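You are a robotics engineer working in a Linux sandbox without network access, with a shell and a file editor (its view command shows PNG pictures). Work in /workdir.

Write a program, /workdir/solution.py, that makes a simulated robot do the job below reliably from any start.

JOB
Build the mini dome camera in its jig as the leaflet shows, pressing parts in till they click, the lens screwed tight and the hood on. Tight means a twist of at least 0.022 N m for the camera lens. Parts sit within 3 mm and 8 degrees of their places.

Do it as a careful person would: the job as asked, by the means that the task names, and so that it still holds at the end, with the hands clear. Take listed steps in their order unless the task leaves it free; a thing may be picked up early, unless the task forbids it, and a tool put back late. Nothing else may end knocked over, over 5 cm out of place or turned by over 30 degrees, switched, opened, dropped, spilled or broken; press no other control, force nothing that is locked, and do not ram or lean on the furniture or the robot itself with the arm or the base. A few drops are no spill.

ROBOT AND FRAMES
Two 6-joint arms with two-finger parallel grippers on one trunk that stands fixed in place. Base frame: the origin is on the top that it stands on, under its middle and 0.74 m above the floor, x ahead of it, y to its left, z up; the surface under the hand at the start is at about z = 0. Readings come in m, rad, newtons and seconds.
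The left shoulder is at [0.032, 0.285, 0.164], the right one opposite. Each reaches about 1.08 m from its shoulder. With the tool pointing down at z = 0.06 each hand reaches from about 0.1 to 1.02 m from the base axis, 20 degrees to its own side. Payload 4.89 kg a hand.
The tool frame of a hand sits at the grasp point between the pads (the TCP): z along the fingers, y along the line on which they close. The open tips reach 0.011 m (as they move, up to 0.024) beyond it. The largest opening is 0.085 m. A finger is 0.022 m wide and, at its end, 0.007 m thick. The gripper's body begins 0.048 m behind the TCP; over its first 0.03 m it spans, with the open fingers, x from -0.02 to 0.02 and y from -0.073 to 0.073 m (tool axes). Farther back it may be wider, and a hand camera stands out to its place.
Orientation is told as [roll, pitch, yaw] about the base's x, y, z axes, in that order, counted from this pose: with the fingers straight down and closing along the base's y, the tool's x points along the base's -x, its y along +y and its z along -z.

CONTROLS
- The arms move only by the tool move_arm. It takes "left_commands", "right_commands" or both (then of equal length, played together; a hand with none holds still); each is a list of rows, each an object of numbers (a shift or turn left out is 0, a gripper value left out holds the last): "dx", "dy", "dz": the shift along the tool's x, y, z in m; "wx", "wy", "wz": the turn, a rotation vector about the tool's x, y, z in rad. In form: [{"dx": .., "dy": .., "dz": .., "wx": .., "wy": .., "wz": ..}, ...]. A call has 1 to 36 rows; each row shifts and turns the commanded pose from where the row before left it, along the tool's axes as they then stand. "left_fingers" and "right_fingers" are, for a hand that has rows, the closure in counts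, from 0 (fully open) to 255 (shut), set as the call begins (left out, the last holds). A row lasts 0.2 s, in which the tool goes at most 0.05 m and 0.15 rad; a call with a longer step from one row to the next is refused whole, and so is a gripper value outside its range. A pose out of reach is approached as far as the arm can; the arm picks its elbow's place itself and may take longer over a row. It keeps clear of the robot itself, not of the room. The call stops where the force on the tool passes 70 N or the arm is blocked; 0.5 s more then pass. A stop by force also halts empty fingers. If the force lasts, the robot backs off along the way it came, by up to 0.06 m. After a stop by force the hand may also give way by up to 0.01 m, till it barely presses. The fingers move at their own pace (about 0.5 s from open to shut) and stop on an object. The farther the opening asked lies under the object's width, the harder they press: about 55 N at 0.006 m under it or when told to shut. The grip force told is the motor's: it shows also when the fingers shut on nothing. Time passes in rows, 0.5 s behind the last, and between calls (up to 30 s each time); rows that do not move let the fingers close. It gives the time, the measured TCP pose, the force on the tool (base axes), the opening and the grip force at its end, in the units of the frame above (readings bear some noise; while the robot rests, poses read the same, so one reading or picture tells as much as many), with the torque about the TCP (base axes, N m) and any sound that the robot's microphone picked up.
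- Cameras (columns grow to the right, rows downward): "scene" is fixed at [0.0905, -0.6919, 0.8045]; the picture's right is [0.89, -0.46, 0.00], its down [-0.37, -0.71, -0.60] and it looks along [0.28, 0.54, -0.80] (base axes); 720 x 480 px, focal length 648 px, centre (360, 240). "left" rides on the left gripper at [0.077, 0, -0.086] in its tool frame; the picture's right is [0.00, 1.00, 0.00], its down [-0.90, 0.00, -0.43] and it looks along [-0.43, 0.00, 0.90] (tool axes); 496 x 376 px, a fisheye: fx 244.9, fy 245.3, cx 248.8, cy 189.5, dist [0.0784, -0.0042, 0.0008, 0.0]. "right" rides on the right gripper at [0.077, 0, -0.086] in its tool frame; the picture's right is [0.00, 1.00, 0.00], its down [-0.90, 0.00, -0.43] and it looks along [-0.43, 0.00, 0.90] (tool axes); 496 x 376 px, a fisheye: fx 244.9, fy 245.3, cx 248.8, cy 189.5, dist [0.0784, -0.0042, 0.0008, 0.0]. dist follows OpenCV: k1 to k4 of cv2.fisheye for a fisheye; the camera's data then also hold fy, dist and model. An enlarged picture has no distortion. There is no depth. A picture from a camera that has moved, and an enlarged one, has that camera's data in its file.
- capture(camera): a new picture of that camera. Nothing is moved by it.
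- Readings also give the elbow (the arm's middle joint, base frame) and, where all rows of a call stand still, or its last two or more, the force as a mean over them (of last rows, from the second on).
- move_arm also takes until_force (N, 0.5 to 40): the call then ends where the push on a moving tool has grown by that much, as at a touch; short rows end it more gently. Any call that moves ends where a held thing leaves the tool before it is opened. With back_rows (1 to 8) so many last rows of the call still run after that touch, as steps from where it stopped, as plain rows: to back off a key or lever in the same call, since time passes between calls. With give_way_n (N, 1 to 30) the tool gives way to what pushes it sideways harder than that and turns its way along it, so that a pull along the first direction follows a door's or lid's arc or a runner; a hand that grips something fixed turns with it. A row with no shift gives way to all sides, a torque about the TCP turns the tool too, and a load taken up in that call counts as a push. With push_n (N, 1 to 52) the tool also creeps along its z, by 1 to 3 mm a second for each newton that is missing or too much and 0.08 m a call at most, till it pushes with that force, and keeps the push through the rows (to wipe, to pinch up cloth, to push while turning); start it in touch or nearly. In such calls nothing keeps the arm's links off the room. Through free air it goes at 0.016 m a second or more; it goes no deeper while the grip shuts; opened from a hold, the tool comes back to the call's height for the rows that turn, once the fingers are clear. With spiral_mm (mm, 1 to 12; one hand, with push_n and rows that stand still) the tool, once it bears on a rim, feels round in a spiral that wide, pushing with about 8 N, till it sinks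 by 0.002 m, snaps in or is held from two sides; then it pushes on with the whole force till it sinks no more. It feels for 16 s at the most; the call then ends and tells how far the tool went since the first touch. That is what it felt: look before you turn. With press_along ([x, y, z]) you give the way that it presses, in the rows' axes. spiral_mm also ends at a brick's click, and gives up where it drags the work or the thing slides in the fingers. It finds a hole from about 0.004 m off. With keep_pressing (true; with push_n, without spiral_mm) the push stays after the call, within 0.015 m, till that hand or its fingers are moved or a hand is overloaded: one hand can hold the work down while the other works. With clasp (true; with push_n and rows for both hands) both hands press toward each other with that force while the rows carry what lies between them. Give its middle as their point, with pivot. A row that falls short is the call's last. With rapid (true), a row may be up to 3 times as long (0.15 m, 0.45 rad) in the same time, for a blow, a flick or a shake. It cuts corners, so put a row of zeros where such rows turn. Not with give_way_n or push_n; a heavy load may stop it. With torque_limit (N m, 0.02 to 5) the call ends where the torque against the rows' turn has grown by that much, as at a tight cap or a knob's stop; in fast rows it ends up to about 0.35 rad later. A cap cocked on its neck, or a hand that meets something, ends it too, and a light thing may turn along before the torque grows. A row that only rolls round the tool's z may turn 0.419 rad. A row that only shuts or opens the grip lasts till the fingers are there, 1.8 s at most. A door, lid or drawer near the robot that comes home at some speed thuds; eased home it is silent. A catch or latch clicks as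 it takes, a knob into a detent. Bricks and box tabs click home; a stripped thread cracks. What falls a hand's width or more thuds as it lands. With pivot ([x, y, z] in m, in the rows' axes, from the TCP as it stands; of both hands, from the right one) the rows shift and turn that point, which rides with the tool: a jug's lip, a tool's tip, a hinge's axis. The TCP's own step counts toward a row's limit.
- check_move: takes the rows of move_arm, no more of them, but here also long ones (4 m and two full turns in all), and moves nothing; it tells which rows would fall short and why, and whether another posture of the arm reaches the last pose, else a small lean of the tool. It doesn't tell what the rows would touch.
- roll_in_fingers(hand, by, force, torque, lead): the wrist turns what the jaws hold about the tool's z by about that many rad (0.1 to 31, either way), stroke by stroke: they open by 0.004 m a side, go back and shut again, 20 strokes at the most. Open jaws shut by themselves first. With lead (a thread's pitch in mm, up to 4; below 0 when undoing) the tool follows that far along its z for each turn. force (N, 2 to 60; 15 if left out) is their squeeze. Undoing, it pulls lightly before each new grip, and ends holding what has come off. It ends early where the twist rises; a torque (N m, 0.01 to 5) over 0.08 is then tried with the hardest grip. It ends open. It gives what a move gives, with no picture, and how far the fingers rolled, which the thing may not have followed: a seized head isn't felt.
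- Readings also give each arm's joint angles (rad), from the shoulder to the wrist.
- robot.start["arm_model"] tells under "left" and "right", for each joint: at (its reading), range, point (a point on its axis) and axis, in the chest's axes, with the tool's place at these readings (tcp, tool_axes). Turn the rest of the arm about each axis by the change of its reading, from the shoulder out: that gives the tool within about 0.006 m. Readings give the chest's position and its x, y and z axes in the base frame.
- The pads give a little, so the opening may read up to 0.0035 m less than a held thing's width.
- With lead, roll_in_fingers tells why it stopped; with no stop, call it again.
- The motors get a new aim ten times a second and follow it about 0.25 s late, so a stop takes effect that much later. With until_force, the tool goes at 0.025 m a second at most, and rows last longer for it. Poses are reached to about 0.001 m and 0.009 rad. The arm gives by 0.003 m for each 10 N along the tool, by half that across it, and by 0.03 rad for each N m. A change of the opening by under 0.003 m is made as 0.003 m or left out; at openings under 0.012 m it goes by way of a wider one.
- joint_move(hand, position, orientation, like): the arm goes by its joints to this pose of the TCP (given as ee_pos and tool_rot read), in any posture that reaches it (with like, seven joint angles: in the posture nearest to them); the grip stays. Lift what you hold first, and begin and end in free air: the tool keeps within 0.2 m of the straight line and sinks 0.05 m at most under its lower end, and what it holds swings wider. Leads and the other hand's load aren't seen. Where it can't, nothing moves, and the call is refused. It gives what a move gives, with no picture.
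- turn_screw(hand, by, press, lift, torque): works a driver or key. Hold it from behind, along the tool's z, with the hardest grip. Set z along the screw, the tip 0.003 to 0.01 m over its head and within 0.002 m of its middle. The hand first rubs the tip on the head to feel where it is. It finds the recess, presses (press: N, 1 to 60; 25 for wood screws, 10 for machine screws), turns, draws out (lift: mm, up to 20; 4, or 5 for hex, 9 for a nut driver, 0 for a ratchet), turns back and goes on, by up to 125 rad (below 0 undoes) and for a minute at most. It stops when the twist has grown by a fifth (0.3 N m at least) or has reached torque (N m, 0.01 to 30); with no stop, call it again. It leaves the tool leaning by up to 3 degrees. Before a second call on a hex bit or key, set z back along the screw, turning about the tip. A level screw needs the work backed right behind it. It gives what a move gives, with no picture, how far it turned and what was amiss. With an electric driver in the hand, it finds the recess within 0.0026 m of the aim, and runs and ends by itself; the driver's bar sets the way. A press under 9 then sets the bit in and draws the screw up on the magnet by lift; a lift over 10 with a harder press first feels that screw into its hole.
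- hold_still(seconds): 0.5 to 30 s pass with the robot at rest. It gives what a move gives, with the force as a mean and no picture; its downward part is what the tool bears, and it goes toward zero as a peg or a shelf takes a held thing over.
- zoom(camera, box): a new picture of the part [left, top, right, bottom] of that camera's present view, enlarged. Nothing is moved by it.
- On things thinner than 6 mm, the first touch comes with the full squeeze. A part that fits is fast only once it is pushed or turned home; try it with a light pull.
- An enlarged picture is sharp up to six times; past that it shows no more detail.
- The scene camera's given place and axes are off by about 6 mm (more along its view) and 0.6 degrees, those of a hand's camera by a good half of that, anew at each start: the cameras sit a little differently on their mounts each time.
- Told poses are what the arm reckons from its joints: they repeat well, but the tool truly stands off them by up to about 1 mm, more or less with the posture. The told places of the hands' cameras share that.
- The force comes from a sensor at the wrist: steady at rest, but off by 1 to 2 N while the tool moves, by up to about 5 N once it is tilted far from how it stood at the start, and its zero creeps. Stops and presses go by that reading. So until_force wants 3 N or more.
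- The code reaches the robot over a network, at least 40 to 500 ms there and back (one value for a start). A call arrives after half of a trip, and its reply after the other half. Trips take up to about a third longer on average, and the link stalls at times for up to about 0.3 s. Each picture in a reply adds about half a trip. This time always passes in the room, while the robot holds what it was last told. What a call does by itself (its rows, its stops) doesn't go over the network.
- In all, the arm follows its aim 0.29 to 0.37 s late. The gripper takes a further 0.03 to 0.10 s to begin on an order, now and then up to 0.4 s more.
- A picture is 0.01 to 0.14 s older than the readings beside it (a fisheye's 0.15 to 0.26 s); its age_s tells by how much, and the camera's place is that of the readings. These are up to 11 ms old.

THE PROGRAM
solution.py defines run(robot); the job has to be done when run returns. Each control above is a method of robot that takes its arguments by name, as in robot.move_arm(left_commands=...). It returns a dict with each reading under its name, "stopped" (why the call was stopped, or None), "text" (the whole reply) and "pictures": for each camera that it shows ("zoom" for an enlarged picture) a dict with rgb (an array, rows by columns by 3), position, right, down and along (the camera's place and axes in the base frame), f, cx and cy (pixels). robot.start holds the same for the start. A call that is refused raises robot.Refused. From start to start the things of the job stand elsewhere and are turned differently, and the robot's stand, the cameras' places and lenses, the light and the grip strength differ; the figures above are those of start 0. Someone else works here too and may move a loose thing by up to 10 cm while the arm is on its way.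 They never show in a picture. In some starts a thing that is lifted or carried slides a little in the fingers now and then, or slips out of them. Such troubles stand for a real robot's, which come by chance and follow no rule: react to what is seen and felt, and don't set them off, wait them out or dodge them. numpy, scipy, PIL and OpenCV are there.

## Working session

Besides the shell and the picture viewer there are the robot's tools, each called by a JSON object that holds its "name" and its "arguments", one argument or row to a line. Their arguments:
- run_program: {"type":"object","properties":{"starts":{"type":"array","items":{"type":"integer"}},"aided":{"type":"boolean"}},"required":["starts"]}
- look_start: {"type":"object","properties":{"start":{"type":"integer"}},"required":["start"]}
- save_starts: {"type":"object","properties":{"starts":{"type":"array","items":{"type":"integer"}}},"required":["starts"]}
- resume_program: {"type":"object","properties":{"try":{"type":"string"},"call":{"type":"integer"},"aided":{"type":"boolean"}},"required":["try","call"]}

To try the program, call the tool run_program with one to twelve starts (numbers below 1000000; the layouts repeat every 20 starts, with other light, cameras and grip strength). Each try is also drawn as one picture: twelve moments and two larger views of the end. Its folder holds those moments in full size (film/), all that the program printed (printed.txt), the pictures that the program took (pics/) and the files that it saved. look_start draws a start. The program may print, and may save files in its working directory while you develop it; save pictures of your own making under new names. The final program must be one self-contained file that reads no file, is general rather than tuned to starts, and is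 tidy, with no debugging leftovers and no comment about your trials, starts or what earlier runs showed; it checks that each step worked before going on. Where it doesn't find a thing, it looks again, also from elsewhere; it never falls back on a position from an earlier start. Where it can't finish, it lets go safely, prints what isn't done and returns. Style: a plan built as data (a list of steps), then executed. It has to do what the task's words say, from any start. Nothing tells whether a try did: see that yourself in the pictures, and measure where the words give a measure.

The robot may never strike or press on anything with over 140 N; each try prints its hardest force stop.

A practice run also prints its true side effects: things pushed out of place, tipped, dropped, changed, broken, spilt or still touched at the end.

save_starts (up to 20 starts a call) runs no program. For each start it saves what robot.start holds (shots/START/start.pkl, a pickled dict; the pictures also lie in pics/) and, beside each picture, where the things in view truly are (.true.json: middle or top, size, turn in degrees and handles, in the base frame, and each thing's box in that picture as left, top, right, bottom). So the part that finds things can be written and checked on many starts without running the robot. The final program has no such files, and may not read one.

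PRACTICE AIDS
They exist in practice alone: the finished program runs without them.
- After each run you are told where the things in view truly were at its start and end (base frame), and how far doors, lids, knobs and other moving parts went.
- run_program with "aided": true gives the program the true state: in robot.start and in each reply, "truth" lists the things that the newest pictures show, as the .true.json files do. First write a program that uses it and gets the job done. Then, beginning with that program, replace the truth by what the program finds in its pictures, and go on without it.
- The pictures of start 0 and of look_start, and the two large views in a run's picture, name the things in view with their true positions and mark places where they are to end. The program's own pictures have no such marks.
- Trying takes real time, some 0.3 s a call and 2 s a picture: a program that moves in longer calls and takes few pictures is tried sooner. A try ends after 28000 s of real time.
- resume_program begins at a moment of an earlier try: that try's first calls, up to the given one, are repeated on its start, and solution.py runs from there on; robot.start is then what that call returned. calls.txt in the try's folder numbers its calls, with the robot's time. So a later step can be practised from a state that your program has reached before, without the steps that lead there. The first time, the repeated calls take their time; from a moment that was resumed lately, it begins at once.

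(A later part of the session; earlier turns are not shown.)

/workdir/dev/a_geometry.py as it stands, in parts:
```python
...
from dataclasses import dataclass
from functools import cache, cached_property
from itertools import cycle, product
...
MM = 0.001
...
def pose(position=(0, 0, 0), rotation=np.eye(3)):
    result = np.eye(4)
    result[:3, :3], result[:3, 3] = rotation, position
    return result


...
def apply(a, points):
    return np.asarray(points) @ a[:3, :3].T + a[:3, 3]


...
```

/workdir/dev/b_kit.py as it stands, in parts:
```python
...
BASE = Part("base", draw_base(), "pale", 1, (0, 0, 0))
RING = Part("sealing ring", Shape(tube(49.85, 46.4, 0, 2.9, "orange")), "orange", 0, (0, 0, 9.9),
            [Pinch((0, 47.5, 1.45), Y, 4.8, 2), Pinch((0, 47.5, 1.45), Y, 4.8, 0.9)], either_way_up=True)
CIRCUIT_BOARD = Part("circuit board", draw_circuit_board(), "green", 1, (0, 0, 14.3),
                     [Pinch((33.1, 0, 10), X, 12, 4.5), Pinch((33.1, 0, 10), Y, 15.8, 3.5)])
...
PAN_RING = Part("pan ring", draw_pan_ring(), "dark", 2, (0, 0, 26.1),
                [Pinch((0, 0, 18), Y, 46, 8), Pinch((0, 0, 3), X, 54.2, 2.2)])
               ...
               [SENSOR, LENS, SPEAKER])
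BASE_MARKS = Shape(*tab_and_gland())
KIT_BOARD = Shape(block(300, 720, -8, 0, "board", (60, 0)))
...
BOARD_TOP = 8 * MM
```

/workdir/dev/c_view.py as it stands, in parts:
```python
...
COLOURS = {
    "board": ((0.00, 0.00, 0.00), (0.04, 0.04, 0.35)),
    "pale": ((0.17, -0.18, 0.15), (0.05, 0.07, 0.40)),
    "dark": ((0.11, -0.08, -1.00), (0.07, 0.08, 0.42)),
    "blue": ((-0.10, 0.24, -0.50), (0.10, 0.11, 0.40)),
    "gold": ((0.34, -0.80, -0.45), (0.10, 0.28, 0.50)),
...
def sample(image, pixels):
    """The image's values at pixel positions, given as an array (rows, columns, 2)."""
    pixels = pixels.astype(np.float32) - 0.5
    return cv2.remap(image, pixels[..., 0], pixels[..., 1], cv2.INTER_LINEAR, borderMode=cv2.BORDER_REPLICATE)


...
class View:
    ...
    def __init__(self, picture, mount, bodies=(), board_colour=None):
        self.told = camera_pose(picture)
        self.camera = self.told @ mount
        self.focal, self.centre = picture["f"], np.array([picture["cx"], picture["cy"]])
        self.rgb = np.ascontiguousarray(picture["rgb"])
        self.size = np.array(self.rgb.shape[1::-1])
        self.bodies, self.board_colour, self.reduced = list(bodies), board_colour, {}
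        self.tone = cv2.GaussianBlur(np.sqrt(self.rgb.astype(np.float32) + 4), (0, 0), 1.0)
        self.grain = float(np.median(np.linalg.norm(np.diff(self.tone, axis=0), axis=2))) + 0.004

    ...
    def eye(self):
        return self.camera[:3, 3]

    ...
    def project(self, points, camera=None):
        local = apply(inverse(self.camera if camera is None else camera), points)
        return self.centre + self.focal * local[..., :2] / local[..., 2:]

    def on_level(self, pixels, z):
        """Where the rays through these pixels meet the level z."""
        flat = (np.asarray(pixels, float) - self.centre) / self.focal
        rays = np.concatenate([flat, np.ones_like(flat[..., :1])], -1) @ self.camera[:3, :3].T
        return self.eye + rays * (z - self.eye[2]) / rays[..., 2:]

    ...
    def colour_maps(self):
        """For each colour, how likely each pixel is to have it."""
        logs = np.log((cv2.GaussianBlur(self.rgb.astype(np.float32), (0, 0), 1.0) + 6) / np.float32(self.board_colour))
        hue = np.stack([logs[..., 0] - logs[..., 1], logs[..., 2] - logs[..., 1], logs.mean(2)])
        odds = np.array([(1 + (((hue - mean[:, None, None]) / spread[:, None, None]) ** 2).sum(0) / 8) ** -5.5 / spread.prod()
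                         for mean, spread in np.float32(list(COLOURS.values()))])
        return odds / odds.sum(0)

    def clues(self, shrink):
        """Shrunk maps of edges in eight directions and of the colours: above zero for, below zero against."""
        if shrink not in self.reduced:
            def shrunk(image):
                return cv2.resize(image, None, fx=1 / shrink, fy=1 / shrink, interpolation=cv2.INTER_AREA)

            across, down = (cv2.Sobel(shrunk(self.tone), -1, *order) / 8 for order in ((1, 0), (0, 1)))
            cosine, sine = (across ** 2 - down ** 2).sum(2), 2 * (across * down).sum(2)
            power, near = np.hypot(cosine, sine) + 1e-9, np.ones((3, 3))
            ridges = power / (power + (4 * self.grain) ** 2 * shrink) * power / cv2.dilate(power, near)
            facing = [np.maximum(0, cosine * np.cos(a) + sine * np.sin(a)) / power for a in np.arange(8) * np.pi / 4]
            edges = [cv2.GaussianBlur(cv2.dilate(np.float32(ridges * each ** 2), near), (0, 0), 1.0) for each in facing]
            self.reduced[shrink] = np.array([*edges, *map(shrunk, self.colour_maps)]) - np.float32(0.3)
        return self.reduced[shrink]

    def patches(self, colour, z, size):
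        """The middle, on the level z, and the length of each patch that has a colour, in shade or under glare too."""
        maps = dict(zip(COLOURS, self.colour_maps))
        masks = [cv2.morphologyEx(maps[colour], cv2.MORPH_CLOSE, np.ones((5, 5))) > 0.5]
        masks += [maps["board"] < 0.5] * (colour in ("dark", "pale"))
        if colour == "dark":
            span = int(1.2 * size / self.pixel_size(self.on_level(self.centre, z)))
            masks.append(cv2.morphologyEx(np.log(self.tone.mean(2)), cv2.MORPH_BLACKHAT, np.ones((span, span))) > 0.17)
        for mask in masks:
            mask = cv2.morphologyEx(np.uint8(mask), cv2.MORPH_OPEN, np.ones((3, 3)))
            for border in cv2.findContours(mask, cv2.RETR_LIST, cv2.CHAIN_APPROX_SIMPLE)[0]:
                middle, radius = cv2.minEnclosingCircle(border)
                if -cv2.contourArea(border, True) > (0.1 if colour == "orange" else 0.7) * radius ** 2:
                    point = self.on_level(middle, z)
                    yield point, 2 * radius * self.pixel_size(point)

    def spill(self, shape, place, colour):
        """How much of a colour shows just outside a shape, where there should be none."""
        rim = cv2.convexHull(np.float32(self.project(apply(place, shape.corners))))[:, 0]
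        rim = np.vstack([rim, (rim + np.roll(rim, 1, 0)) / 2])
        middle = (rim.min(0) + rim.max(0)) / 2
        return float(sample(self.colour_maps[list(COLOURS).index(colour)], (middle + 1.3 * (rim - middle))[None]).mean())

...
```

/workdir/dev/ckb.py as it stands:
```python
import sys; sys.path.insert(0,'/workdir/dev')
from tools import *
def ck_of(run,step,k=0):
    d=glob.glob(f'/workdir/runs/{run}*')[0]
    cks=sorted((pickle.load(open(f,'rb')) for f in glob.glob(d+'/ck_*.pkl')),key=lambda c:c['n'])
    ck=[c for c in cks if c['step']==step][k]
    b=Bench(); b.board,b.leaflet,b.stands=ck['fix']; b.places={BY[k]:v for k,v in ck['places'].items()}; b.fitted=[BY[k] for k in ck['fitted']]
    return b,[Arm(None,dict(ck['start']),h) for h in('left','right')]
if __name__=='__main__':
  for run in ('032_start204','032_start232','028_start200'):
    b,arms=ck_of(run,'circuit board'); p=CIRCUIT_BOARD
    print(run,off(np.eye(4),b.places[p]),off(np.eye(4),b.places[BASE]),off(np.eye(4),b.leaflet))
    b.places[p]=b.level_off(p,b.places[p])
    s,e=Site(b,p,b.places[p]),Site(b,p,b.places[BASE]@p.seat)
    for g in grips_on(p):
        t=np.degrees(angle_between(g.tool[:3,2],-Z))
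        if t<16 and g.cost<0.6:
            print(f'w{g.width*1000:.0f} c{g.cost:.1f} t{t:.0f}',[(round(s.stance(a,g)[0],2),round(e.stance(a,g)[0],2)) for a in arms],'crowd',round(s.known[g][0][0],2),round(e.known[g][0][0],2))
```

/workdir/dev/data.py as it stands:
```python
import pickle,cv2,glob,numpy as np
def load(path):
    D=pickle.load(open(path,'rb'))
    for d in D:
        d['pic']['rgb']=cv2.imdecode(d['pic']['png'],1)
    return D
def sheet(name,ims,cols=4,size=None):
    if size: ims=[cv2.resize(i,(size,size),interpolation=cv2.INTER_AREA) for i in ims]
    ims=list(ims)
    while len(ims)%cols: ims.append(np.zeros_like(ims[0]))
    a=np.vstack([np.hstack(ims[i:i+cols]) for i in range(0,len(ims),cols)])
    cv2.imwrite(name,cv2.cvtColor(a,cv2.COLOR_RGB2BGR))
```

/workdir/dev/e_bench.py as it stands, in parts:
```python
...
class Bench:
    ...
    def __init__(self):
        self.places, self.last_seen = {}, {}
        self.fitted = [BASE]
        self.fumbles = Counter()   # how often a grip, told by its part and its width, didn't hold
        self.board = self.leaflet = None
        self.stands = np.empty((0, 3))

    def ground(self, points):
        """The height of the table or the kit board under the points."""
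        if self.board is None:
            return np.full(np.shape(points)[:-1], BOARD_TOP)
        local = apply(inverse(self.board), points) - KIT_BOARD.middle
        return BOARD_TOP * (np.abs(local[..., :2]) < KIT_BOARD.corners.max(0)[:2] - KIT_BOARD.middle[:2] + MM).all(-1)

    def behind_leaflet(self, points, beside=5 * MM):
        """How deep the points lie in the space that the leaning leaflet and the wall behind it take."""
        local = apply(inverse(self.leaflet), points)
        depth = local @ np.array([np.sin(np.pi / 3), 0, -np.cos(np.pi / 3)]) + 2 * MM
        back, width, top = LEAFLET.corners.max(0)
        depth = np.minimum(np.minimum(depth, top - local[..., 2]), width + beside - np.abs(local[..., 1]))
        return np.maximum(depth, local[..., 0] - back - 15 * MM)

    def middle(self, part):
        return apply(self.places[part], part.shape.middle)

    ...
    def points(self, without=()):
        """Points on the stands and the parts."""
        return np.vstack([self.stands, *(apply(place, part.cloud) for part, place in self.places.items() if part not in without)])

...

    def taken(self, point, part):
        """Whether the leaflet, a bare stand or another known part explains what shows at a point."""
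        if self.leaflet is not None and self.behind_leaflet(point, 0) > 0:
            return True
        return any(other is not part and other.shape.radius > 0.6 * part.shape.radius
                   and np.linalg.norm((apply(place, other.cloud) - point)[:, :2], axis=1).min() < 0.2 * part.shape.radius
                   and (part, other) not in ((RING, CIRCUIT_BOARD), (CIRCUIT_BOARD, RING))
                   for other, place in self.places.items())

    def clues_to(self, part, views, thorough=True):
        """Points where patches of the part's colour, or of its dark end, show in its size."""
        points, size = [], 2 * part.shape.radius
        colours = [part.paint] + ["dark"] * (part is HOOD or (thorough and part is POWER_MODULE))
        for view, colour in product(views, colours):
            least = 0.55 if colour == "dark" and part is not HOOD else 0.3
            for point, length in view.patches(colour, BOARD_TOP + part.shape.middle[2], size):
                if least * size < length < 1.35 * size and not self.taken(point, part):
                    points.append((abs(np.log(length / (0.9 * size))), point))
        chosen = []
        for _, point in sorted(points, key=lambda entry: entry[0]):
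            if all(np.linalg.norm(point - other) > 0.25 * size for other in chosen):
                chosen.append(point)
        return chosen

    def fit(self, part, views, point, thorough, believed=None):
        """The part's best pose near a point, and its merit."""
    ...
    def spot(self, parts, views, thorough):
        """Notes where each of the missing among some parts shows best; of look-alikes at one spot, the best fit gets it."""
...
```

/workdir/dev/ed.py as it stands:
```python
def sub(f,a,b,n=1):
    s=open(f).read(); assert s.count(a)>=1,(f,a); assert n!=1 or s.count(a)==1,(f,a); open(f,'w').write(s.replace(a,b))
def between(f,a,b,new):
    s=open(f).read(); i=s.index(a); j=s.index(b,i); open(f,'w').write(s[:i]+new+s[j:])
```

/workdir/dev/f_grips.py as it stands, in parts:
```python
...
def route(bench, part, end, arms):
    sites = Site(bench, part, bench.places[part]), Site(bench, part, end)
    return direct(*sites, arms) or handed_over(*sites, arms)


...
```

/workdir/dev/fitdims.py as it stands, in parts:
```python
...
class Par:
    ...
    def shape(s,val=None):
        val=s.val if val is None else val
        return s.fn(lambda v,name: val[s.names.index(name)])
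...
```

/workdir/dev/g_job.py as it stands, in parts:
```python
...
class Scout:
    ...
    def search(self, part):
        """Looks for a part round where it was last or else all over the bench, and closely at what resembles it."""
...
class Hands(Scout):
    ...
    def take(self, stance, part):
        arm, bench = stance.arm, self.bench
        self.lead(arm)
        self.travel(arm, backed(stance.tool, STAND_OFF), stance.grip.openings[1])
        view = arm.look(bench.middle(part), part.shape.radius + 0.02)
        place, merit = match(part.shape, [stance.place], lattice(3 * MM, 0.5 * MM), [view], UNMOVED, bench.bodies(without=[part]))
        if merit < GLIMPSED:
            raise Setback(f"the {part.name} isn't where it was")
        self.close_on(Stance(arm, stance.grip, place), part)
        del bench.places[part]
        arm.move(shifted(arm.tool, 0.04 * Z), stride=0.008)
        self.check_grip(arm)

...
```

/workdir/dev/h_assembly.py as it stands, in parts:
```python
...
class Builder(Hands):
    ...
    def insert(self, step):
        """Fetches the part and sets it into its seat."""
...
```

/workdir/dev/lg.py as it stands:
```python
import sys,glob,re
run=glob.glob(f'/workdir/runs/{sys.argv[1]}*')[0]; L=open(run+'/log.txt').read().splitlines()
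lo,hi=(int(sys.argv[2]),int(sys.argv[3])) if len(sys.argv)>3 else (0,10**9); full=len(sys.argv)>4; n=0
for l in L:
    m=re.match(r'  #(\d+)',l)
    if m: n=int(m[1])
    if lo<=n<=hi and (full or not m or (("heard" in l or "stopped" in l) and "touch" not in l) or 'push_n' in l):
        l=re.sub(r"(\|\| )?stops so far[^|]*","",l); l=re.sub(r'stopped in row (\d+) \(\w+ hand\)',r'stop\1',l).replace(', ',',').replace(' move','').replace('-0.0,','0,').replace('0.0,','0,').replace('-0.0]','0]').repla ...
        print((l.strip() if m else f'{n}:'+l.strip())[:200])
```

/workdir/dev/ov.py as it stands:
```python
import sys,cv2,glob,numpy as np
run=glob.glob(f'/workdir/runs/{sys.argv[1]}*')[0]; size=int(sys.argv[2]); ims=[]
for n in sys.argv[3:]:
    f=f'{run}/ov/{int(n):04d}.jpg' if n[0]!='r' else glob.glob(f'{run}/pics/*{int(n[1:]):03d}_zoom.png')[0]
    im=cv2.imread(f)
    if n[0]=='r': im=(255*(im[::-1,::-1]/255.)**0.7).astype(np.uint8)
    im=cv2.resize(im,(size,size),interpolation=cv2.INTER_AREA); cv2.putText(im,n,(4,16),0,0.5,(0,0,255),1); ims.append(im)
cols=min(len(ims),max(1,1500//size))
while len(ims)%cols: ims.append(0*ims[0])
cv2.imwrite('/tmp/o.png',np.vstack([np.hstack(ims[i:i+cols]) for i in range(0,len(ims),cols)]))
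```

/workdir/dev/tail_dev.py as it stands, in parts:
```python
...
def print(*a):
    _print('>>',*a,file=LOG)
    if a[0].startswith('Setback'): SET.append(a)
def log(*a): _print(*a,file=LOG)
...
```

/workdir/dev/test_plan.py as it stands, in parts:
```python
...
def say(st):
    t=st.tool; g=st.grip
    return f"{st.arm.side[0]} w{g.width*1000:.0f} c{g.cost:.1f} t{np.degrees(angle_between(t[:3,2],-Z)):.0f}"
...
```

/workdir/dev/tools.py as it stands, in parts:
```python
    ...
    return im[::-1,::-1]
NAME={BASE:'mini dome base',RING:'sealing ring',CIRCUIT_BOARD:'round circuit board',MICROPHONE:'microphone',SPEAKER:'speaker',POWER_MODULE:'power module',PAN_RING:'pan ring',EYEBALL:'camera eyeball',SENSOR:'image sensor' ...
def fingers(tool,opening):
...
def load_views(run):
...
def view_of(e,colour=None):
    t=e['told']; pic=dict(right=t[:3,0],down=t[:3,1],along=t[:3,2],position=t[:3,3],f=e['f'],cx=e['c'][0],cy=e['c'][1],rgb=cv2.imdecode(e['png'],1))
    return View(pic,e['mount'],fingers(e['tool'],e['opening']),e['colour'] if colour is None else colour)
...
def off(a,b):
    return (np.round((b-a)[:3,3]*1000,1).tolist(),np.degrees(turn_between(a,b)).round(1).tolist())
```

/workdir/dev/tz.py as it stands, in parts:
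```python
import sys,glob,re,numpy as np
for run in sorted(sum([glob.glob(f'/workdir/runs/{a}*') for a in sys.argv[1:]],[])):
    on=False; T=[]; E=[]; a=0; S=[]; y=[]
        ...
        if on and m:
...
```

```bash
cd /workdir; python3 dev/lg.py 033_start259 40 110 f | cut -c1-150 | head -90
```

```text
#40 look left
40:take match sealing ring [-0.1,0.3,0] [0,0,0.2] 0.88
#41 109s l 21 until_force=8 p[414.9,262.8,51.0] F[-0.5,0.2,0] Tz0.0 w14.1 g0
#42 112s l 9 until_force=8 p[416.2,262.6,51.8] F[-0.1,0,-0.6] Tz-0.02 w14.1 g0
#43 114s l 9 until_force=8 p[416.0,261.6,51.9] F[-0.2,-0.1,-0.1] Tz0.0 w14.1 g0
#44 117s l 9 until_force=8 p[415.1,263.0,51.6] F[-0.4,0.2,0] Tz0.0 w14.1 g0
#45 119s l 5 until_force=6 p[415.4,261.6,40.2] F[0.2,0.4,-0.2] Tz0.0 w14.1 g0
#46 120s l 3 fingers=251 p[415.4,261.6,40.2] F[0.1,0.5,-0.4] Tz0.0 w4.4 g50
#47 122s l 7  p[415.8,261.4,80.2] F[-0.1,0.2,-1.2] Tz-0.01 w4.4 g51
#48 125s l 16  p[293.8,-21.8,111.3] F[0,0.5,0.1] Tz0.0 w0.0 g43 || stop13: the held thing left the tool
48:>> Setback: the sealing ring slipped out of the fingers.
48:CHECKPOINT sealing ring 48
48:INSERT sealing ring
48:SEARCH sealing ring
#49 131s l 23  p[499.5,361.1,599.2] F[-0.7,0.1,-0.7] Tz-0.01 w0.0 g43
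#50 135s r 19 fingers=0 p[224.7,-69.3,271.5] F[0.2,-0.7,-0.4] Tz0.05 w85.1 g0
#51 look right
#52 139s r 16 fingers=0 p[427.7,-68.8,245.5] F[-0.8,1.8,0.7] Tz0.09 w85.1 g0
#53 look right
53:SEARCH sealing ring
#54 144s r 18  p[501.4,-359.0,600.6] F[0.4,0,-0.1] Tz0.01 w85.1 g0
#55 148s l 15 fingers=0 p[460.1,660.1,360.7] F[0.4,0,0.2] Tz0.01 w85.1 g0
#56 look left
#57 look left
#58 151s l 10 fingers=0 p[460.2,460.2,360.8] F[-0.4,0.1,-0.5] Tz0.0 w85.1 g0
#59 look left
#60 look left
#61 154s l 10 fingers=0 p[461.1,259.3,359.2] F[-0.3,0.2,-1.0] Tz-0.02 w85.1 g0
#62 look left
#63 look left
#64 157s l 10 fingers=0 p[460.4,50.3,359.9] F[-0.5,0.6,-0.4] Tz0.0 w85.1 g0
#65 look left
#66 look left
#67 161s l 16  p[498.8,359.6,599.6] F[-0.3,-0.5,-0.4] Tz-0.01 w85.1 g0
#68 165s r 16 fingers=0 p[459.3,-679.6,359.9] F[0.6,0.5,0.5] Tz0.01 w85.1 g0
#69 look right
#70 look right
#71 169s r 13 fingers=0 p[458.8,-380.1,360.1] F[0.5,0.6,0] Tz0.01 w85.1 g0
#72 look right
#73 look right
#74 172s r 11 fingers=0 p[460.3,-159.8,360.4] F[0,-0.7,-0.1] Tz0.01 w85.1 g0
#75 look right
#76 look right
76:>> Setback: the sealing ring is nowhere to be seen.
76:CHECKPOINT sealing ring 76
76:INSERT sealing ring
76:SEARCH sealing ring
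#77 176s r 13  p[498.2,-360.6,600.1] F[0.6,0.2,-1.0] Tz0.0 w85.1 g0
#78 179s l 13 fingers=0 p[571.3,549.3,360.6] F[0.1,0,-0.2] Tz-0.01 w85.1 g0
#79 look left
#80 look left
#81 183s l 11 fingers=0 p[569.6,330.2,360] F[0,0.8,-0.3] Tz0.0 w85.1 g0
#82 look left
#83 look left
#84 186s l 11 fingers=0 p[570.6,109.3,360.2] F[-0.6,0.7,-0.4] Tz0.01 w85.1 g0
#85 look left
#86 look left
#87 190s l 15  p[499.9,360.3,600] F[0,0.2,-0.7] Tz-0.01 w85.1 g0
#88 193s r 13 fingers=0 p[569.7,-550.7,359.8] F[-0.4,0.1,0] Tz0.02 w85.1 g0
#89 look right
#90 look right
#91 196s r 11 fingers=0 p[570.2,-330,359.6] F[0.2,-0.4,-0.3] Tz0.01 w85.1 g0
#92 look right
#93 look right
#94 200s r 11 fingers=0 p[571.4,-109.9,359.4] F[-0.2,-0.5,-0.2] Tz0.01 w85.1 g0
#95 look right
#96 look right
96:SEARCH sealing ring
#97 204s r 15  p[501.0,-360.7,600.5] F[0.3,0.8,-0.4] Tz0.01 w85.1 g0
#98 207s l 12 fingers=0 p[419.5,359.7,359.8] F[0.1,0.4,-0.6] Tz0.01 w85.1 g0
#99 look left
#100 look left
#101 210s l 10 fingers=0 p[419.8,149.9,359.7] F[-0.1,0.3,-1.1] Tz-0.01 w85.1 g0
#102 look left
#103 look left
#104 214s l 14  p[501.7,358.9,600.2] F[0,-0.8,-0.5] Tz-0.01 w85.1 g0
#105 217s r 13 fingers=0 p[419.4,-480.9,360.5] F[0.2,0.5,-0.4] Tz0.02 w85.1 g0
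#106 look right
#107 look right
#108 220s r 11 fingers=0 p[419.3,-269.6,360] F[0.6,-0.2,-0.7] Tz0.01 w85.1 g0
#109 look right
#110 look right
```

```bash
cd /workdir/dev; export OMP_NUM_THREADS=1 OPENBLAS_NUM_THREADS=1 PYTHONPATH=/workdir/dev; cat > /tmp/e.py <<'E'
from ed import *
between('c_view.py','    def clues(self, shrink):','    def patches(','''    @lru_cache(maxsize=6)
    def clues(self, shrink):
        """Shrunk maps of edges in eight directions and of the colours: above zero for, below zero against."""
        def shrunk(image):
            return cv2.resize(image, None, fx=1 / shrink, fy=1 / shrink, interpolation=cv2.INTER_AREA)

        across, down = (cv2.Sobel(shrunk(self.tone), -1, *order) / 8 for order in ((1, 0), (0, 1)))
        cosine, sine = (across ** 2 - down ** 2).sum(2), 2 * (across * down).sum(2)
        power, near = np.hypot(cosine, sine) + 1e-9, np.ones((3, 3))
        ridges = power / (power + (4 * self.grain) ** 2 * shrink) * power / cv2.dilate(power, near)
        facing = [np.maximum(0, cosine * np.cos(a) + sine * np.sin(a)) / power for a in np.arange(8) * np.pi / 4]
        edges = [cv2.GaussianBlur(cv2.dilate(np.float32(ridges * each ** 2), near), (0, 0), 1.0) for each in facing]
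        return np.array([*edges, *map(shrunk, self.colour_maps)]) - np.float32(0.3)

''')
sub('c_view.py','self.bodies, self.board_colour, self.reduced = list(bodies), board_colour, {}','self.bodies, self.board_colour = list(bodies), board_colour')
sub('a_geometry.py','from functools import cache, cached_property','from functools import cache, cached_property, lru_cache')
E
python3 /tmp/e.py; sed -i 's/\[list(v.reduced) for v in S\],//' /tmp/t4.py; python3 /tmp/t4.py; cd ..; python3 dev/ov.py 033_start259 496 51 53 >/dev/null
```

```text
Traceback (most recent call last):
  File "/tmp/t4.py", line 2, in <module>
    from tools import *
  File "/workdir/dev/tools.py", line 3, in <module>
    exec(compile(open(_f).read(),_f,'exec'))
    ~~~~^^^^^^^^^^^^^^^^^^^^^^^^^^^^^^^^^^^^
  File "/workdir/dev/a_geometry.py", line 8, in <module>
    import cv2
ModuleNotFoundError: No module named 'cv2'
Traceback (most recent call last):
  File "/workdir/dev/ov.py", line 1, in <module>
    import sys,cv2,glob,numpy as np
ModuleNotFoundError: No module named 'cv2'
```

View /tmp/o.png

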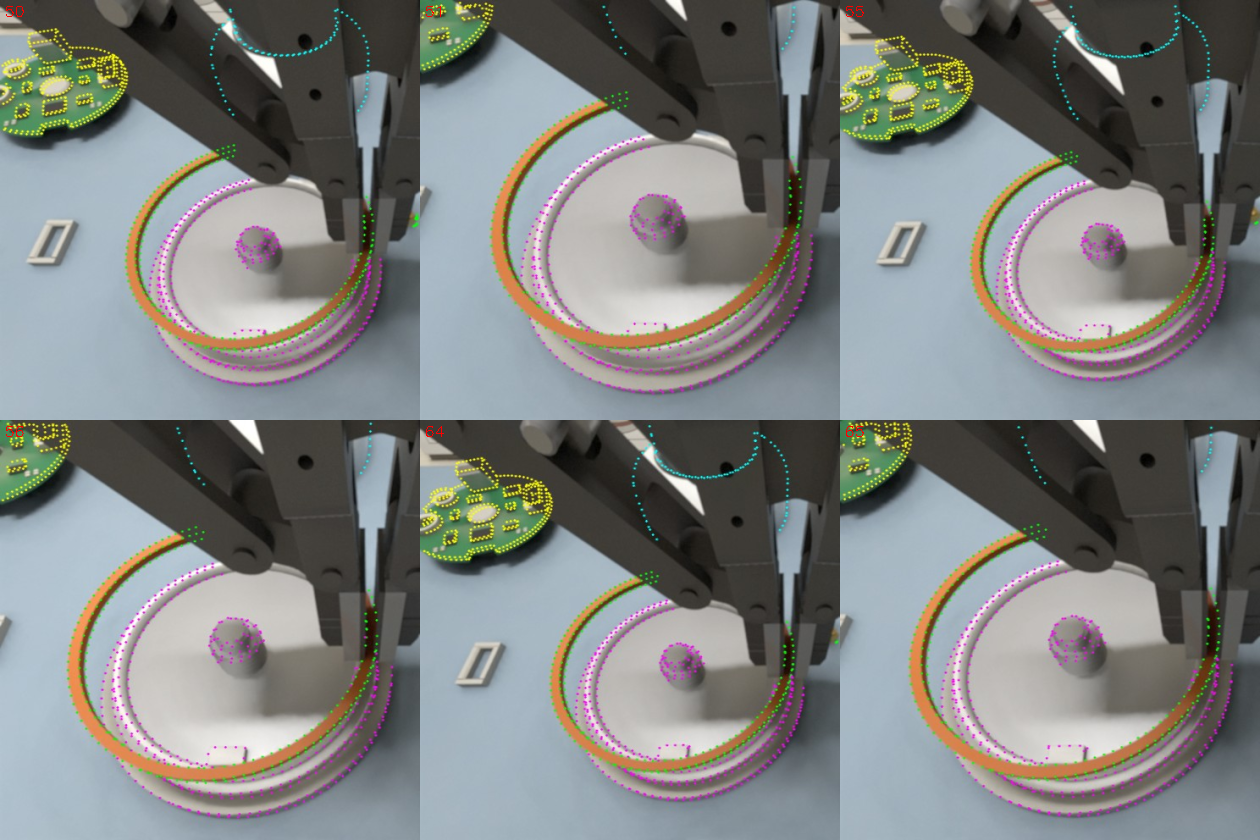

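```bash
cd /workdir/dev; export OMP_NUM_THREADS=1 OPENBLAS_NUM_THREADS=1; python3 /tmp/t4.py; cd ..; python3 dev/ov.py 033_start259 420 51 53 >/dev/null
```

```text
loaded 103
views 147 (496, 496, 3)
239
fix 240
240 240 241 310 324 339 339 382 382 382 382 382 382 382 382 382 15.321458339691162
```

View /tmp/o.png

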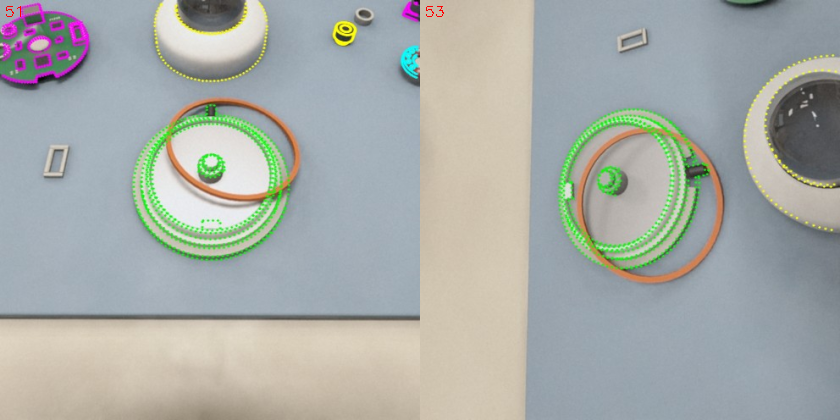

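```bash
cd /workdir/dev; export OMP_NUM_THREADS=1 OPENBLAS_NUM_THREADS=1; cat > e.py <<'E'
from ed import *
sub('c_view.py','''        return odds / odds.sum(0)
''','''        return np.float16(odds / odds.sum(0))

    def colour_map(self, colour):
        return np.float32(self.colour_maps[list(COLOURS).index(colour)])
''')
sub('c_view.py','''        return np.array([*edges, *map(shrunk, self.colour_maps)]) - np.float32(0.3)''','''        colours = [shrunk(self.colour_map(colour)) for colour in COLOURS]
        return np.array([np.float16(layer - 0.3) for layer in edges + colours])''')
sub('c_view.py','''        maps = dict(zip(COLOURS, self.colour_maps))
        masks = [cv2.morphologyEx(maps[colour], cv2.MORPH_CLOSE, np.ones((5, 5))) > 0.5]
        masks += [maps["board"] < 0.5]''','''        masks = [cv2.morphologyEx(self.colour_map(colour), cv2.MORPH_CLOSE, np.ones((5, 5))) > 0.5]
        masks += [self.colour_map("board") < 0.5]''')
sub('c_view.py','sample(self.colour_maps[list(COLOURS).index(colour)], (middle','sample(self.colour_map(colour), (middle')
sub('e_bench.py','''        """The height of the table or the kit board under the points."""
''','''        """The height of the table, the kit board or the camera's decks under the points."""
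''')
sub('e_bench.py','''        return BOARD_TOP * (np.abs(local[..., :2]) < KIT_BOARD.corners.max(0)[:2] - KIT_BOARD.middle[:2] + MM).all(-1)
''','''        on_board = (np.abs(local[..., :2]) < KIT_BOARD.corners.max(0)[:2] - KIT_BOARD.middle[:2] + MM).all(-1)
        off_axis = np.linalg.norm((points - self.places[BASE][:3, 3])[..., :2], axis=-1)
        decks = [MM * height * (off_axis < MM * radius) for part, radius, height in DECKS if part in self.fitted]
        return BOARD_TOP * on_board + np.max(decks, 0)
''')
sub('b_kit.py','''BASE_MARKS =''','''DECKS = ((BASE, 43, 14.3), (CIRCUIT_BOARD, 41.5, 16.2), (PAN_RING, 27, 32.1))   # radius and height of what a part can fall on
BASE_MARKS =''')
between('e_bench.py','    def taken(self','    def clues_to(','''    def taken(self, point, part):
        """Whether the leaflet or another known part explains what shows at a point."""
        if self.leaflet is not None and self.behind_leaflet(point, 0) > 0:
            return True
        may_lie_on = list(self.places) if part is RING else [RING] * (part is CIRCUIT_BOARD)
        if part in self.lifted:
            may_lie_on += [other for other in self.fitted if not other.paint == part.paint == "dark"]
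        return any(other not in (part, *may_lie_on) and other.shape.radius > 0.6 * part.shape.radius
                   and np.linalg.norm((apply(place, other.cloud) - point)[:, :2], axis=1).min() < 0.2 * part.shape.radius
                   for other, place in self.places.items())

''')
sub('e_bench.py','''        self.fitted = [BASE]
''','''        self.fitted, self.lifted = [BASE], set()
''')
sub('e_bench.py','''                if least * size < length < 1.35 * size and''','''                point = view.on_level(view.project(point), self.ground(point) + part.shape.middle[2])
                if least * size < length < 1.35 * size and''')
sub('g_job.py','''        del bench.places[part]
''','''        del bench.places[part]
        bench.lifted.add(part)
''')
E
python3 e.py; python3 /tmp/t4.py; cat > /tmp/t5.py <<'E'
import sys; sys.path.insert(0,'/workdir/dev')
from ckb import *
from test_plan import say
V=load_views('033_start259'); b,arms=ck_of('033_start259','sealing ring',0); b.lifted.add(RING)
vs=[view_of(V[n]) for n in (51,53)]
print(b.clues_to(RING,vs)); b.spot([RING],vs,True); print(off(np.eye(4),b.places[RING]), b.middle(RING), V[53]['truth']['sealing ring'])
print(b.fit(RING,vs,b.middle(RING),True)[1])
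r=route(b,RING,b.places[BASE]@RING.seat@pose([0,0,.0096]),arms); print([say(x) for x in r])
E
python3 /tmp/t5.py
```

```text
loaded 103
views 148 (496, 496, 3)
204
fix 204
204 204 204 255 263 270 270 289 289 289 289 289 289 289 289 289 17.10937237739563
[array([ 0.31430669, -0.08643819,  0.02375   ])]
([317.7, -87.0, 22.0], [10.5, 11.8, 4.3]) [ 0.31797986 -0.0872052   0.02336478] {'name': 'sealing ring', 'centre': [0.318, -0.087, 0.023], 'size': [0.099, 0.099, 0.003], 'yaw': -111.0, 'tilt': 15, 'foot_top_z': [0.005, 0.04]}
0.6417812913170632
['r w5 c0.5 t16', 'r w5 c0.5 t0']
```

```bash
cd /workdir; export OMP_NUM_THREADS=1 OPENBLAS_NUM_THREADS=1; python3 dev/tz.py 033 | cut -c1-200; for r in 258 245 249; do echo == $r; grep -B9 "didn't get round" runs/033_start$r/log.txt | sed 's/stops so far[^|]*//; s/, /,/g; s/ move//' | cut -c1-140; done
```

```text
245 total 20.74 steps 163 6 *6 *-4 *-4 *6 *16 25 25 35 25 25 25 base  -90.0  -97.0  -92.0
249 total 20.66 steps 193 *22 11 -9 *1 *-9 *2 *2 *11 *31 30 50 60 base  -90.0  -97.0  -92.0
252 total 20.62 steps 183 *8 *7 *-13 *-3 *-3 *7 *37 26 36 46 36 26 base  -89.0  -89.0  -89.0
253 total 20.74 steps 163 *1 *-9 *-9 *1 *11 *21 30 30 20 30 30 30 base  -88.0  -88.0  -89.0
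254 total 20.55 steps 181 *3 *-7 *-16 *5 *34 -7 23 23 23 53 33 43 base  -91.0  -92.0  -91.0
257 total 19.90 steps 186 *-14 *-3 *-13 *17 16 16 16 6 6 *36 45 65 base  -88.0  -89.0  -89.0
258 total 20.88 steps 155 *-3 *-13 *-2 *8 *8 *8 *27 27 37 27 17 47 base  -90.0  -90.0  -90.0
== 258
   take match sealing ring [-0.2,0.1,0.0] [-0.0,-0.0,-0.0] 0.86
  #41 113s l 21 until_force=8 p[366.2,211.6,53.8] F[0.3,0.1,-0.5] Tz0.01 w14.5 g0 
  #42 116s l 9 until_force=8 p[366.3,212.4,52.4] F[-0.1,0.5,-0.3] Tz-0.01 w14.5 g0 
  #43 118s l 9 until_force=8 p[365.5,211.9,52.8] F[0.0,-0.1,-0.9] Tz0.0 w14.5 g0 
  #44 121s l 9 until_force=8 p[365.7,211.9,52.7] F[0.1,-0.2,-0.4] Tz-0.01 w14.5 g0 
  #45 122s l 5 until_force=6 p[365.9,211.9,41.2] F[0.5,0.3,-1.0] Tz0.01 w14.5 g0 
  #46 124s l 3 fingers=251 p[365.9,211.9,41.2] F[0.5,0.1,-0.8] Tz0.0 w0.0 g35 
  #47 126s l 3 fingers=213 p[365.9,211.9,41.1] F[0.5,-0.1,-1.1] Tz0.01 w14.0 g0 
  #48 127s l 4  p[365.9,211.9,105.7] F[0.3,0.3,-0.8] Tz-0.01 w14.0 g0 
>> Setback: the fingers didn't get round the sealing ring.
--
  #301 694s r 9 until_force=8 p[291.1,-267.4,56.5] F[-0.3,-0.9,0.7] Tz-0.01 w46.0 g0 
  #302 697s r 9 until_force=8 p[291.5,-266.8,55.7] F[-0.7,-0.8,0.3] Tz-0.01 w46.0 g0 
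  #303 699s r 9 until_force=8 p[290.9,-267.8,55.5] F[-0.9,-1.0,0.9] Tz0.0 w46.0 g0 
  #304 701s r 5 until_force=6 p[291.3,-267.0,44.0] F[-0.9,-0.1,0.8] Tz-0.01 w46.0 g0 
  #305 703s r 3 fingers=152 p[291.3,-267.0,44.0] F[-1.2,0.0,0.9] Tz0.0 w34.0 g0 
  #306 704s r 3 fingers=161 p[291.3,-267.0,44.0] F[-1.1,0.1,0.8] Tz0.0 w31.2 g0 
  #307 705s r 3 fingers=171 p[291.3,-267.0,44.0] F[-0.9,0.0,0.9] Tz0.0 w28.0 g0 
  #308 707s r 3 fingers=118 p[291.3,-267.0,44.0] F[-1.1,0.3,0.6] Tz0.01 w46.0 g0 
  #309 708s r 4  p[290.3,-266.8,108.3] F[-0.9,-0.4,0.5] Tz-0.01 w46.0 g0 
>> Setback: the fingers didn't get round the eyeball.
== 245
  #195 look right
   hand_over refine power module [-1.1,2.1,1.5] [0.3,0.5,-0.6] 0.38
  #196 434s r 14 until_force=8 p[379.9,-30.2,172.4] F[1.1,1.3,-0.3] Tz0.13 w15.7 g0 
  #197 436s r 9 until_force=8 p[380.6,-31.1,173.5] F[1.7,0.6,-0.7] Tz0.17 w15.7 g0 
  #198 438s r 9 until_force=8 p[379.6,-30.7,173.2] F[1.4,1.2,-0.3] Tz0.15 w15.7 g0 
  #199 441s r 9 until_force=8 p[380.6,-31.3,172.9] F[2.2,0.6,-0.5] Tz0.22 w15.7 g0 
  #200 443s r 6 until_force=6 p[380.0,-24.9,167.9] F[1.9,-0.2,0.5] Tz0.17 w15.7 g0 || stopped in row 5 (right hand): touch
  #201 444s r 3 fingers=212 p[380.0,-25.0,167.8] F[1.7,0.4,0.4] Tz0.16 w15.7 g0 
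  #202 445s r 4  p[379.7,-70.7,212.7] F[1.3,1.4,-0.3] Tz0.15 w15.7 g0 
>> Setback: the fingers didn't get round the power module.
== 249
  #201 484s l 21 until_force=8 p[504.0,219.1,46.0] F[-0.2,0.3,0.2] Tz0.02 w25.5 g0 
  #202 487s l 9 until_force=8 p[502.6,218.9,45.1] F[-0.1,0.5,-0.2] Tz0.01 w25.5 g0 
  #203 490s l 9 until_force=8 p[503.3,219.6,44.9] F[0.2,0.1,-0.2] Tz-0.02 w25.5 g0 
  #204 492s l 5 until_force=6 p[504.1,218.9,33.8] F[0.2,0.0,-0.4] Tz0.01 w25.5 g0 
  #205 494s l 3 fingers=211 p[504.0,218.9,33.8] F[0.1,-0.2,0.0] Tz0.01 w14.7 g0 
  #206 495s l 3 fingers=221 p[504.1,218.9,33.8] F[0.0,-0.1,-0.2] Tz0.01 w11.7 g0 
  #207 497s l 3 fingers=231 p[504.0,218.9,33.8] F[0.2,-0.2,0.0] Tz0.0 w7.5 g0 
  #208 498s l 3 fingers=177 p[504.0,218.9,33.8] F[0.1,0.3,-0.4] Tz0.01 w26.4 g0 
  #209 500s l 4  p[503.7,219.1,98.2] F[0.4,0.0,-0.1] Tz-0.02 w26.4 g0 
>> Setback: the fingers didn't get round the power module.
```

```bash
cd /workdir/dev; export OMP_NUM_THREADS=1 OPENBLAS_NUM_THREADS=1; cat tz.py tz2.py; cat > lensturn.py <<'E'
from tools import *
import re
for d in sorted(sum([glob.glob(f'/workdir/runs/{a}*') for a in sys.argv[1:]],[])):
    run=d.split('/')[-1]; L=open(d+'/log.txt').read()
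    if '\nSCREW' not in L: continue
    n0=int(re.findall(r'#(\d+)',L[L.index('\nSCREW'):])[0]); V=load_views(run)
    a=[e for n,e in V.items() if n>=n0]
    if len(a)<2: continue
    y=lambda e,k:e['truth'][k]['yaw']
    rel=lambda e:y(e,'camera lens')-y(e,'image sensor')
    print(run,'turned',1080-((rel(a[-1])-rel(a[0])+180)%360-180),[(k.split()[-1],round((y(a[-1],k)-y(a[0],k)+180)%360-180)) for k in('image sensor','camera eyeball','pan ring','mini dome base')],'tilt',a[-1]['truth']['camera eyeball'].get('tilt'),a[-1]['truth']['camera lens'].get('tilt'),{k:v for k,v in a[-1]['truth']['camera lens'].items() if k not in('name','centre','size','yaw','tilt')})
E
python3 lensturn.py 028 029 032 033
```

```text
import sys,glob,re,numpy as np
for run in sorted(sum([glob.glob(f'/workdir/runs/{a}*') for a in sys.argv[1:]],[])):
    on=False; T=[]; E=[]; a=0; S=[]; y=[]
    for l in open(run+'/log.txt'):
        if l.startswith('SCREW'): on=True
        elif l.startswith('CLICK'): on=False
        if re.search('TRUE (lamp|lens|hood)',l): y.append(l.split(',')[-2])
        m=re.search(r'#\d+ \d+s (\w+) \w (\d+) (\S*) p.*F\[(.*?)\] Tz(\S+) w([\d.]+)',l)
        if on and m:
            t=float(m[5])
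            if m[1]=='hold': T.append(t); E.append(t)
            elif T and m[2]=='3' and not m[3]:
                lv=np.mean(E[-30:]); r=max(T[-2:])-lv>.6*.022; a+=.035 if r else .138; T.append(t); E+=[] if r else [t]; S.append(('' if r else '*')+str(round(1000*(t-lv))))
    if T: print(run[-3:],'total %.2f'%a,'steps',len(S),*S[-12:],'base',*y)
import sys,glob,re,numpy as np
for run in sorted(sum([glob.glob(f'/workdir/runs/{a}*') for a in sys.argv[1:]],[])):
    on=False; S=[]; prev=''
    for l in open(run+'/log.txt'):
        if l.startswith('SCREW'): on=True
        elif l.startswith('CLICK'): on=False
        m=re.search(r'#\d+ \d+s (\w+) \w (\d+) (\S*) p.*F\[(.*?)\] Tz(\S+) w([\d.]+)',l)
        if on and m:
            t=float(m[5])
            if m[1]=='hold':
                if prev!='hold': S.append(([],[]))
                S[-1][0].append(t)
            elif S and m[2]=='3' and not m[3]: S[-1][1].append(t)
            prev=m[1]
    if not S: continue
    rows=[]
    for k,(idle,ts) in enumerate(S):
        a=0;tw=0
        for t in ts:
            a+=.138; tw=t-np.mean(idle); rows.append((k,a,t))
    R=np.array(rows); M=R[(R[:,0]>0)&(R[:,0]<len(S)-1)]
    A=np.c_[np.ones(len(M)),M[:,0]-7,M[:,1]-.7]; c=np.linalg.lstsq(A,M[:,2],rcond=None)[0]
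    idle=np.array([np.mean(s[0]) for s in S]); L=R[R[:,0]==len(S)-1]
    res=M[:,2]-A@c
    print(run[-3:],'run-idle %.3f creep/stroke %.4f slope/rad %.3f sigma %.4f'%(c[0]-idle[1:-1].mean(),c[1],c[2],res.std()),'bins',[round(1000*res[(M[:,1]//.29)==b].mean()) for b in range(5)],'total %.2f'%sum(R[R[:,0]==k,1].max() for k in range(len(S))),'last',[(round(a,2),round(1000*(t-c@[1,k-7,a-.7]))) for k,a,t in L.tolist()])
028_start200 turned 1066.0 [('sensor', 1), ('eyeball', 1), ('ring', 1), ('base', 0)] tilt 0 0 {'foot_top_z': [0.074, 0.09]}
028_start221 turned 1076.0 [('sensor', -7), ('eyeball', -7), ('ring', -7), ('base', -7)] tilt 0 0 {'foot_top_z': [0.074, 0.09]}
028_start222 turned 1069.0 [('sensor', 0), ('eyeball', 0), ('ring', -1), ('base', 0)] tilt 0 0 {'foot_top_z': [0.074, 0.09]}
029_start210 turned 1073.0 [('sensor', -1), ('eyeball', 0), ('ring', 0), ('base', 0)] tilt 0 0 {'foot_top_z': [0.074, 0.09]}
029_start211 turned 1074.0 [('sensor', -5), ('eyeball', -6), ('ring', -5), ('base', -5)] tilt 0 0 {'foot_top_z': [0.074, 0.09]}
029_start218 turned 1074.0 [('sensor', 0), ('eyeball', -1), ('ring', -1), ('base', 0)] tilt 0 0 {'foot_top_z': [0.074, 0.09]}
029_start236 turned 1067.0 [('sensor', -1), ('eyeball', 0), ('ring', 0), ('base', -1)] tilt 0 0 {'foot_top_z': [0.074, 0.09]}
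032_start204 turned 1081.0 [('sensor', -9), ('eyeball', -9), ('ring', -9), ('base', -8)] tilt 0 0 {'foot_top_z': [0.074, 0.09]}
032_start206 turned 1078.0 [('sensor', -1), ('eyeball', -1), ('ring', -1), ('base', 0)] tilt 0 0 {'foot_top_z': [0.074, 0.09]}
032_start207 turned 1080.0 [('sensor', -1), ('eyeball', -1), ('ring', -1), ('base', 0)] tilt 0 0 {'foot_top_z': [0.074, 0.09]}
032_start208 turned 1079.0 [('sensor', -9), ('eyeball', -8), ('ring', -8), ('base', -7)] tilt 0 0 {'foot_top_z': [0.074, 0.09]}
032_start223 turned 1080.0 [('sensor', -8), ('eyeball', -9), ('ring', -9), ('base', -7)] tilt 0 0 {'foot_top_z': [0.074, 0.09]}
033_start245 turned 1073.0 [('sensor', -8), ('eyeball', -8), ('ring', -8), ('base', -7)] tilt 0 0 {'foot_top_z': [0.074, 0.09]}
033_start249 turned 1080.0 [('sensor', -10), ('eyeball', -9), ('ring', -9), ('base', -7)] tilt 0 0 {'foot_top_z': [0.074, 0.09]}
033_start252 turned 1077.0 [('sensor', 0), ('eyeball', 0), ('ring', 0), ('base', 0)] tilt 0 0 {'foot_top_z': [0.074, 0.09]}
033_start253 turned 1077.0 [('sensor', 1), ('eyeball', 1), ('ring', 1), ('base', 0)] tilt 0 0 {'foot_top_z': [0.074, 0.09]}
033_start254 turned 1075.0 [('sensor', -1), ('eyeball', -1), ('ring', -1), ('base', -1)] tilt 0 0 {'foot_top_z': [0.074, 0.09]}
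033_start257 turned 1080.0 [('sensor', -2), ('eyeball', -2), ('ring', -1), ('base', -1)] tilt 0 0 {'foot_top_z': [0.074, 0.09]}
033_start258 turned 1079.0 [('sensor', -2), ('eyeball', -2), ('ring', -2), ('base', 0)] tilt 0 0 {'foot_top_z': [0.074, 0.09]}
```

```bash
cd /workdir/dev; export OMP_NUM_THREADS=1 OPENBLAS_NUM_THREADS=1; python3 lensturn.py 032 033 > /tmp/lt.txt; cat > tz3.py <<'E'
import sys,glob,re,numpy as np
rows=[]
for line in open('/tmp/lt.txt'):
    run=line.split()[0]; final=float(line.split()[2]); slip=int(re.search(r"'sensor', (-?\d+)",line)[1])
    on=False; T=[]; E=[]; S=[]; skip=False
    for l in open(f'/workdir/runs/{run}/log.txt'):
        if l.startswith('SCREW'): on=True
        elif l.startswith('CLICK'): on=False
        m=re.search(r'#\d+ \d+s (\w+) \w (\d+) (\S*) p.*F\[(.*?)\] Tz(\S+) w([\d.]+)',l)
        if on and m:
            t=float(m[5])
            if m[1]=='hold': T.append(t); E.append(t)
            elif m[3].startswith('fingers'): skip=run[:3]>'032'; first=True
            elif T and m[2]=='3' and not m[3]:
                if skip: skip=False; continue
                lv=np.mean(E[-30:]); r=max(T[-2:])-lv>.6*.022; T.append(t); E+=[] if r else [t]; S.append((2.0 if r else 7.9,t,first)); first=False
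    S=np.array(S); a=np.cumsum(S[:,0]); tot=a[-1]; a=a-a[-1]+final-slip; idle=np.mean(T[:20]); easy=S[(a>700)&(a<1030),1].mean()
    print(run[-3:],f'tot{tot:.0f} fin{final:.0f} slip{slip} easy-idle {1000*(easy-idle):.0f}:',*[f"{'|'*int(f)}{x-1000:.0f}:{1000*(t-easy):.0f}" for x,(_,t,f) in zip(a,S) if x>1035])
    rows+=[(x,t-easy,slip) for x,(_,t,f) in zip(a,S)]
R=np.array(rows)
for name,M in(('noslip',R[R[:,2]>-4]),('slip',R[R[:,2]<=-4])):
    print(name,*[f'{lo}:{1000*M[(M[:,0]>=lo)&(M[:,0]<lo+4),1].mean():.0f}' for lo in range(1030,1092,4) if ((M[:,0]>=lo)&(M[:,0]<lo+4)).any()])
E
python3 tz3.py
```

```text
204 tot1091 fin1081 slip-9 easy-idle 8: 38:-8 |46:-8 54:2 62:22 64:2 66:2 74:22 76:32 78:22 80:22 82:42 84:22 86:22 88:12 90:52
206 tot1080 fin1078 slip-1 easy-idle -2: 35:1 43:-9 |51:-9 59:1 67:21 69:31 71:31 73:31 75:21 77:31 79:11
207 tot1080 fin1080 slip-1 easy-idle -6: |39:-0 47:-0 55:-0 63:10 71:30 73:30 75:30 77:30 79:40 81:60
208 tot1089 fin1079 slip-9 easy-idle 2: 42:-3 50:-13 |58:-23 66:7 74:17 76:17 78:17 80:27 82:17 84:27 86:27 88:27
223 tot1089 fin1080 slip-8 easy-idle 3: 38:6 46:-4 |54:-4 62:16 64:26 66:6 68:26 70:6 72:6 80:36 82:26 84:26 86:56 88:66
245 tot1083 fin1073 slip-8 easy-idle 7: 35:-4 37:6 45:6 |53:-4 61:6 69:16 71:26 73:26 75:36 77:26 79:26 81:26
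249 tot1090 fin1080 slip-10 easy-idle 7: 40:22 42:12 44:-8 52:2 |60:2 68:2 76:12 84:32 86:32 88:52 90:62
252 tot1075 fin1077 slip0 easy-idle -7: 35:6 43:-14 51:-4 59:-4 |67:36 69:26 71:36 73:46 75:36 77:26
253 tot1077 fin1077 slip1 easy-idle 1: |40:-10 48:0 56:10 64:20 66:30 68:30 70:20 72:30 74:30 76:30
254 tot1077 fin1075 slip-1 easy-idle 1: 40:-7 48:-17 56:3 64:33 |66:23 68:23 70:23 72:53 74:33 76:43
257 tot1081 fin1080 slip-2 easy-idle 6: 36:-3 44:-13 |52:-13 60:17 62:17 64:17 66:17 68:7 70:7 78:37 80:47 82:67
258 tot1084 fin1079 slip-2 easy-idle -0: 39:-3 47:7 55:7 63:7 71:27 73:27 75:37 77:27 79:17 81:47
noslip 1030:-0 1034:1 1038:-5 1042:-12 1046:-3 1050:-9 1054:5 1058:5 1062:17 1066:24 1070:30 1074:31 1078:37 1082:67
slip 1030:-3 1034:-3 1038:7 1042:2 1046:-6 1050:-5 1054:-1 1058:-5 1062:17 1066:10 1070:16 1074:23 1078:25 1082:28 1086:37 1090:57
```

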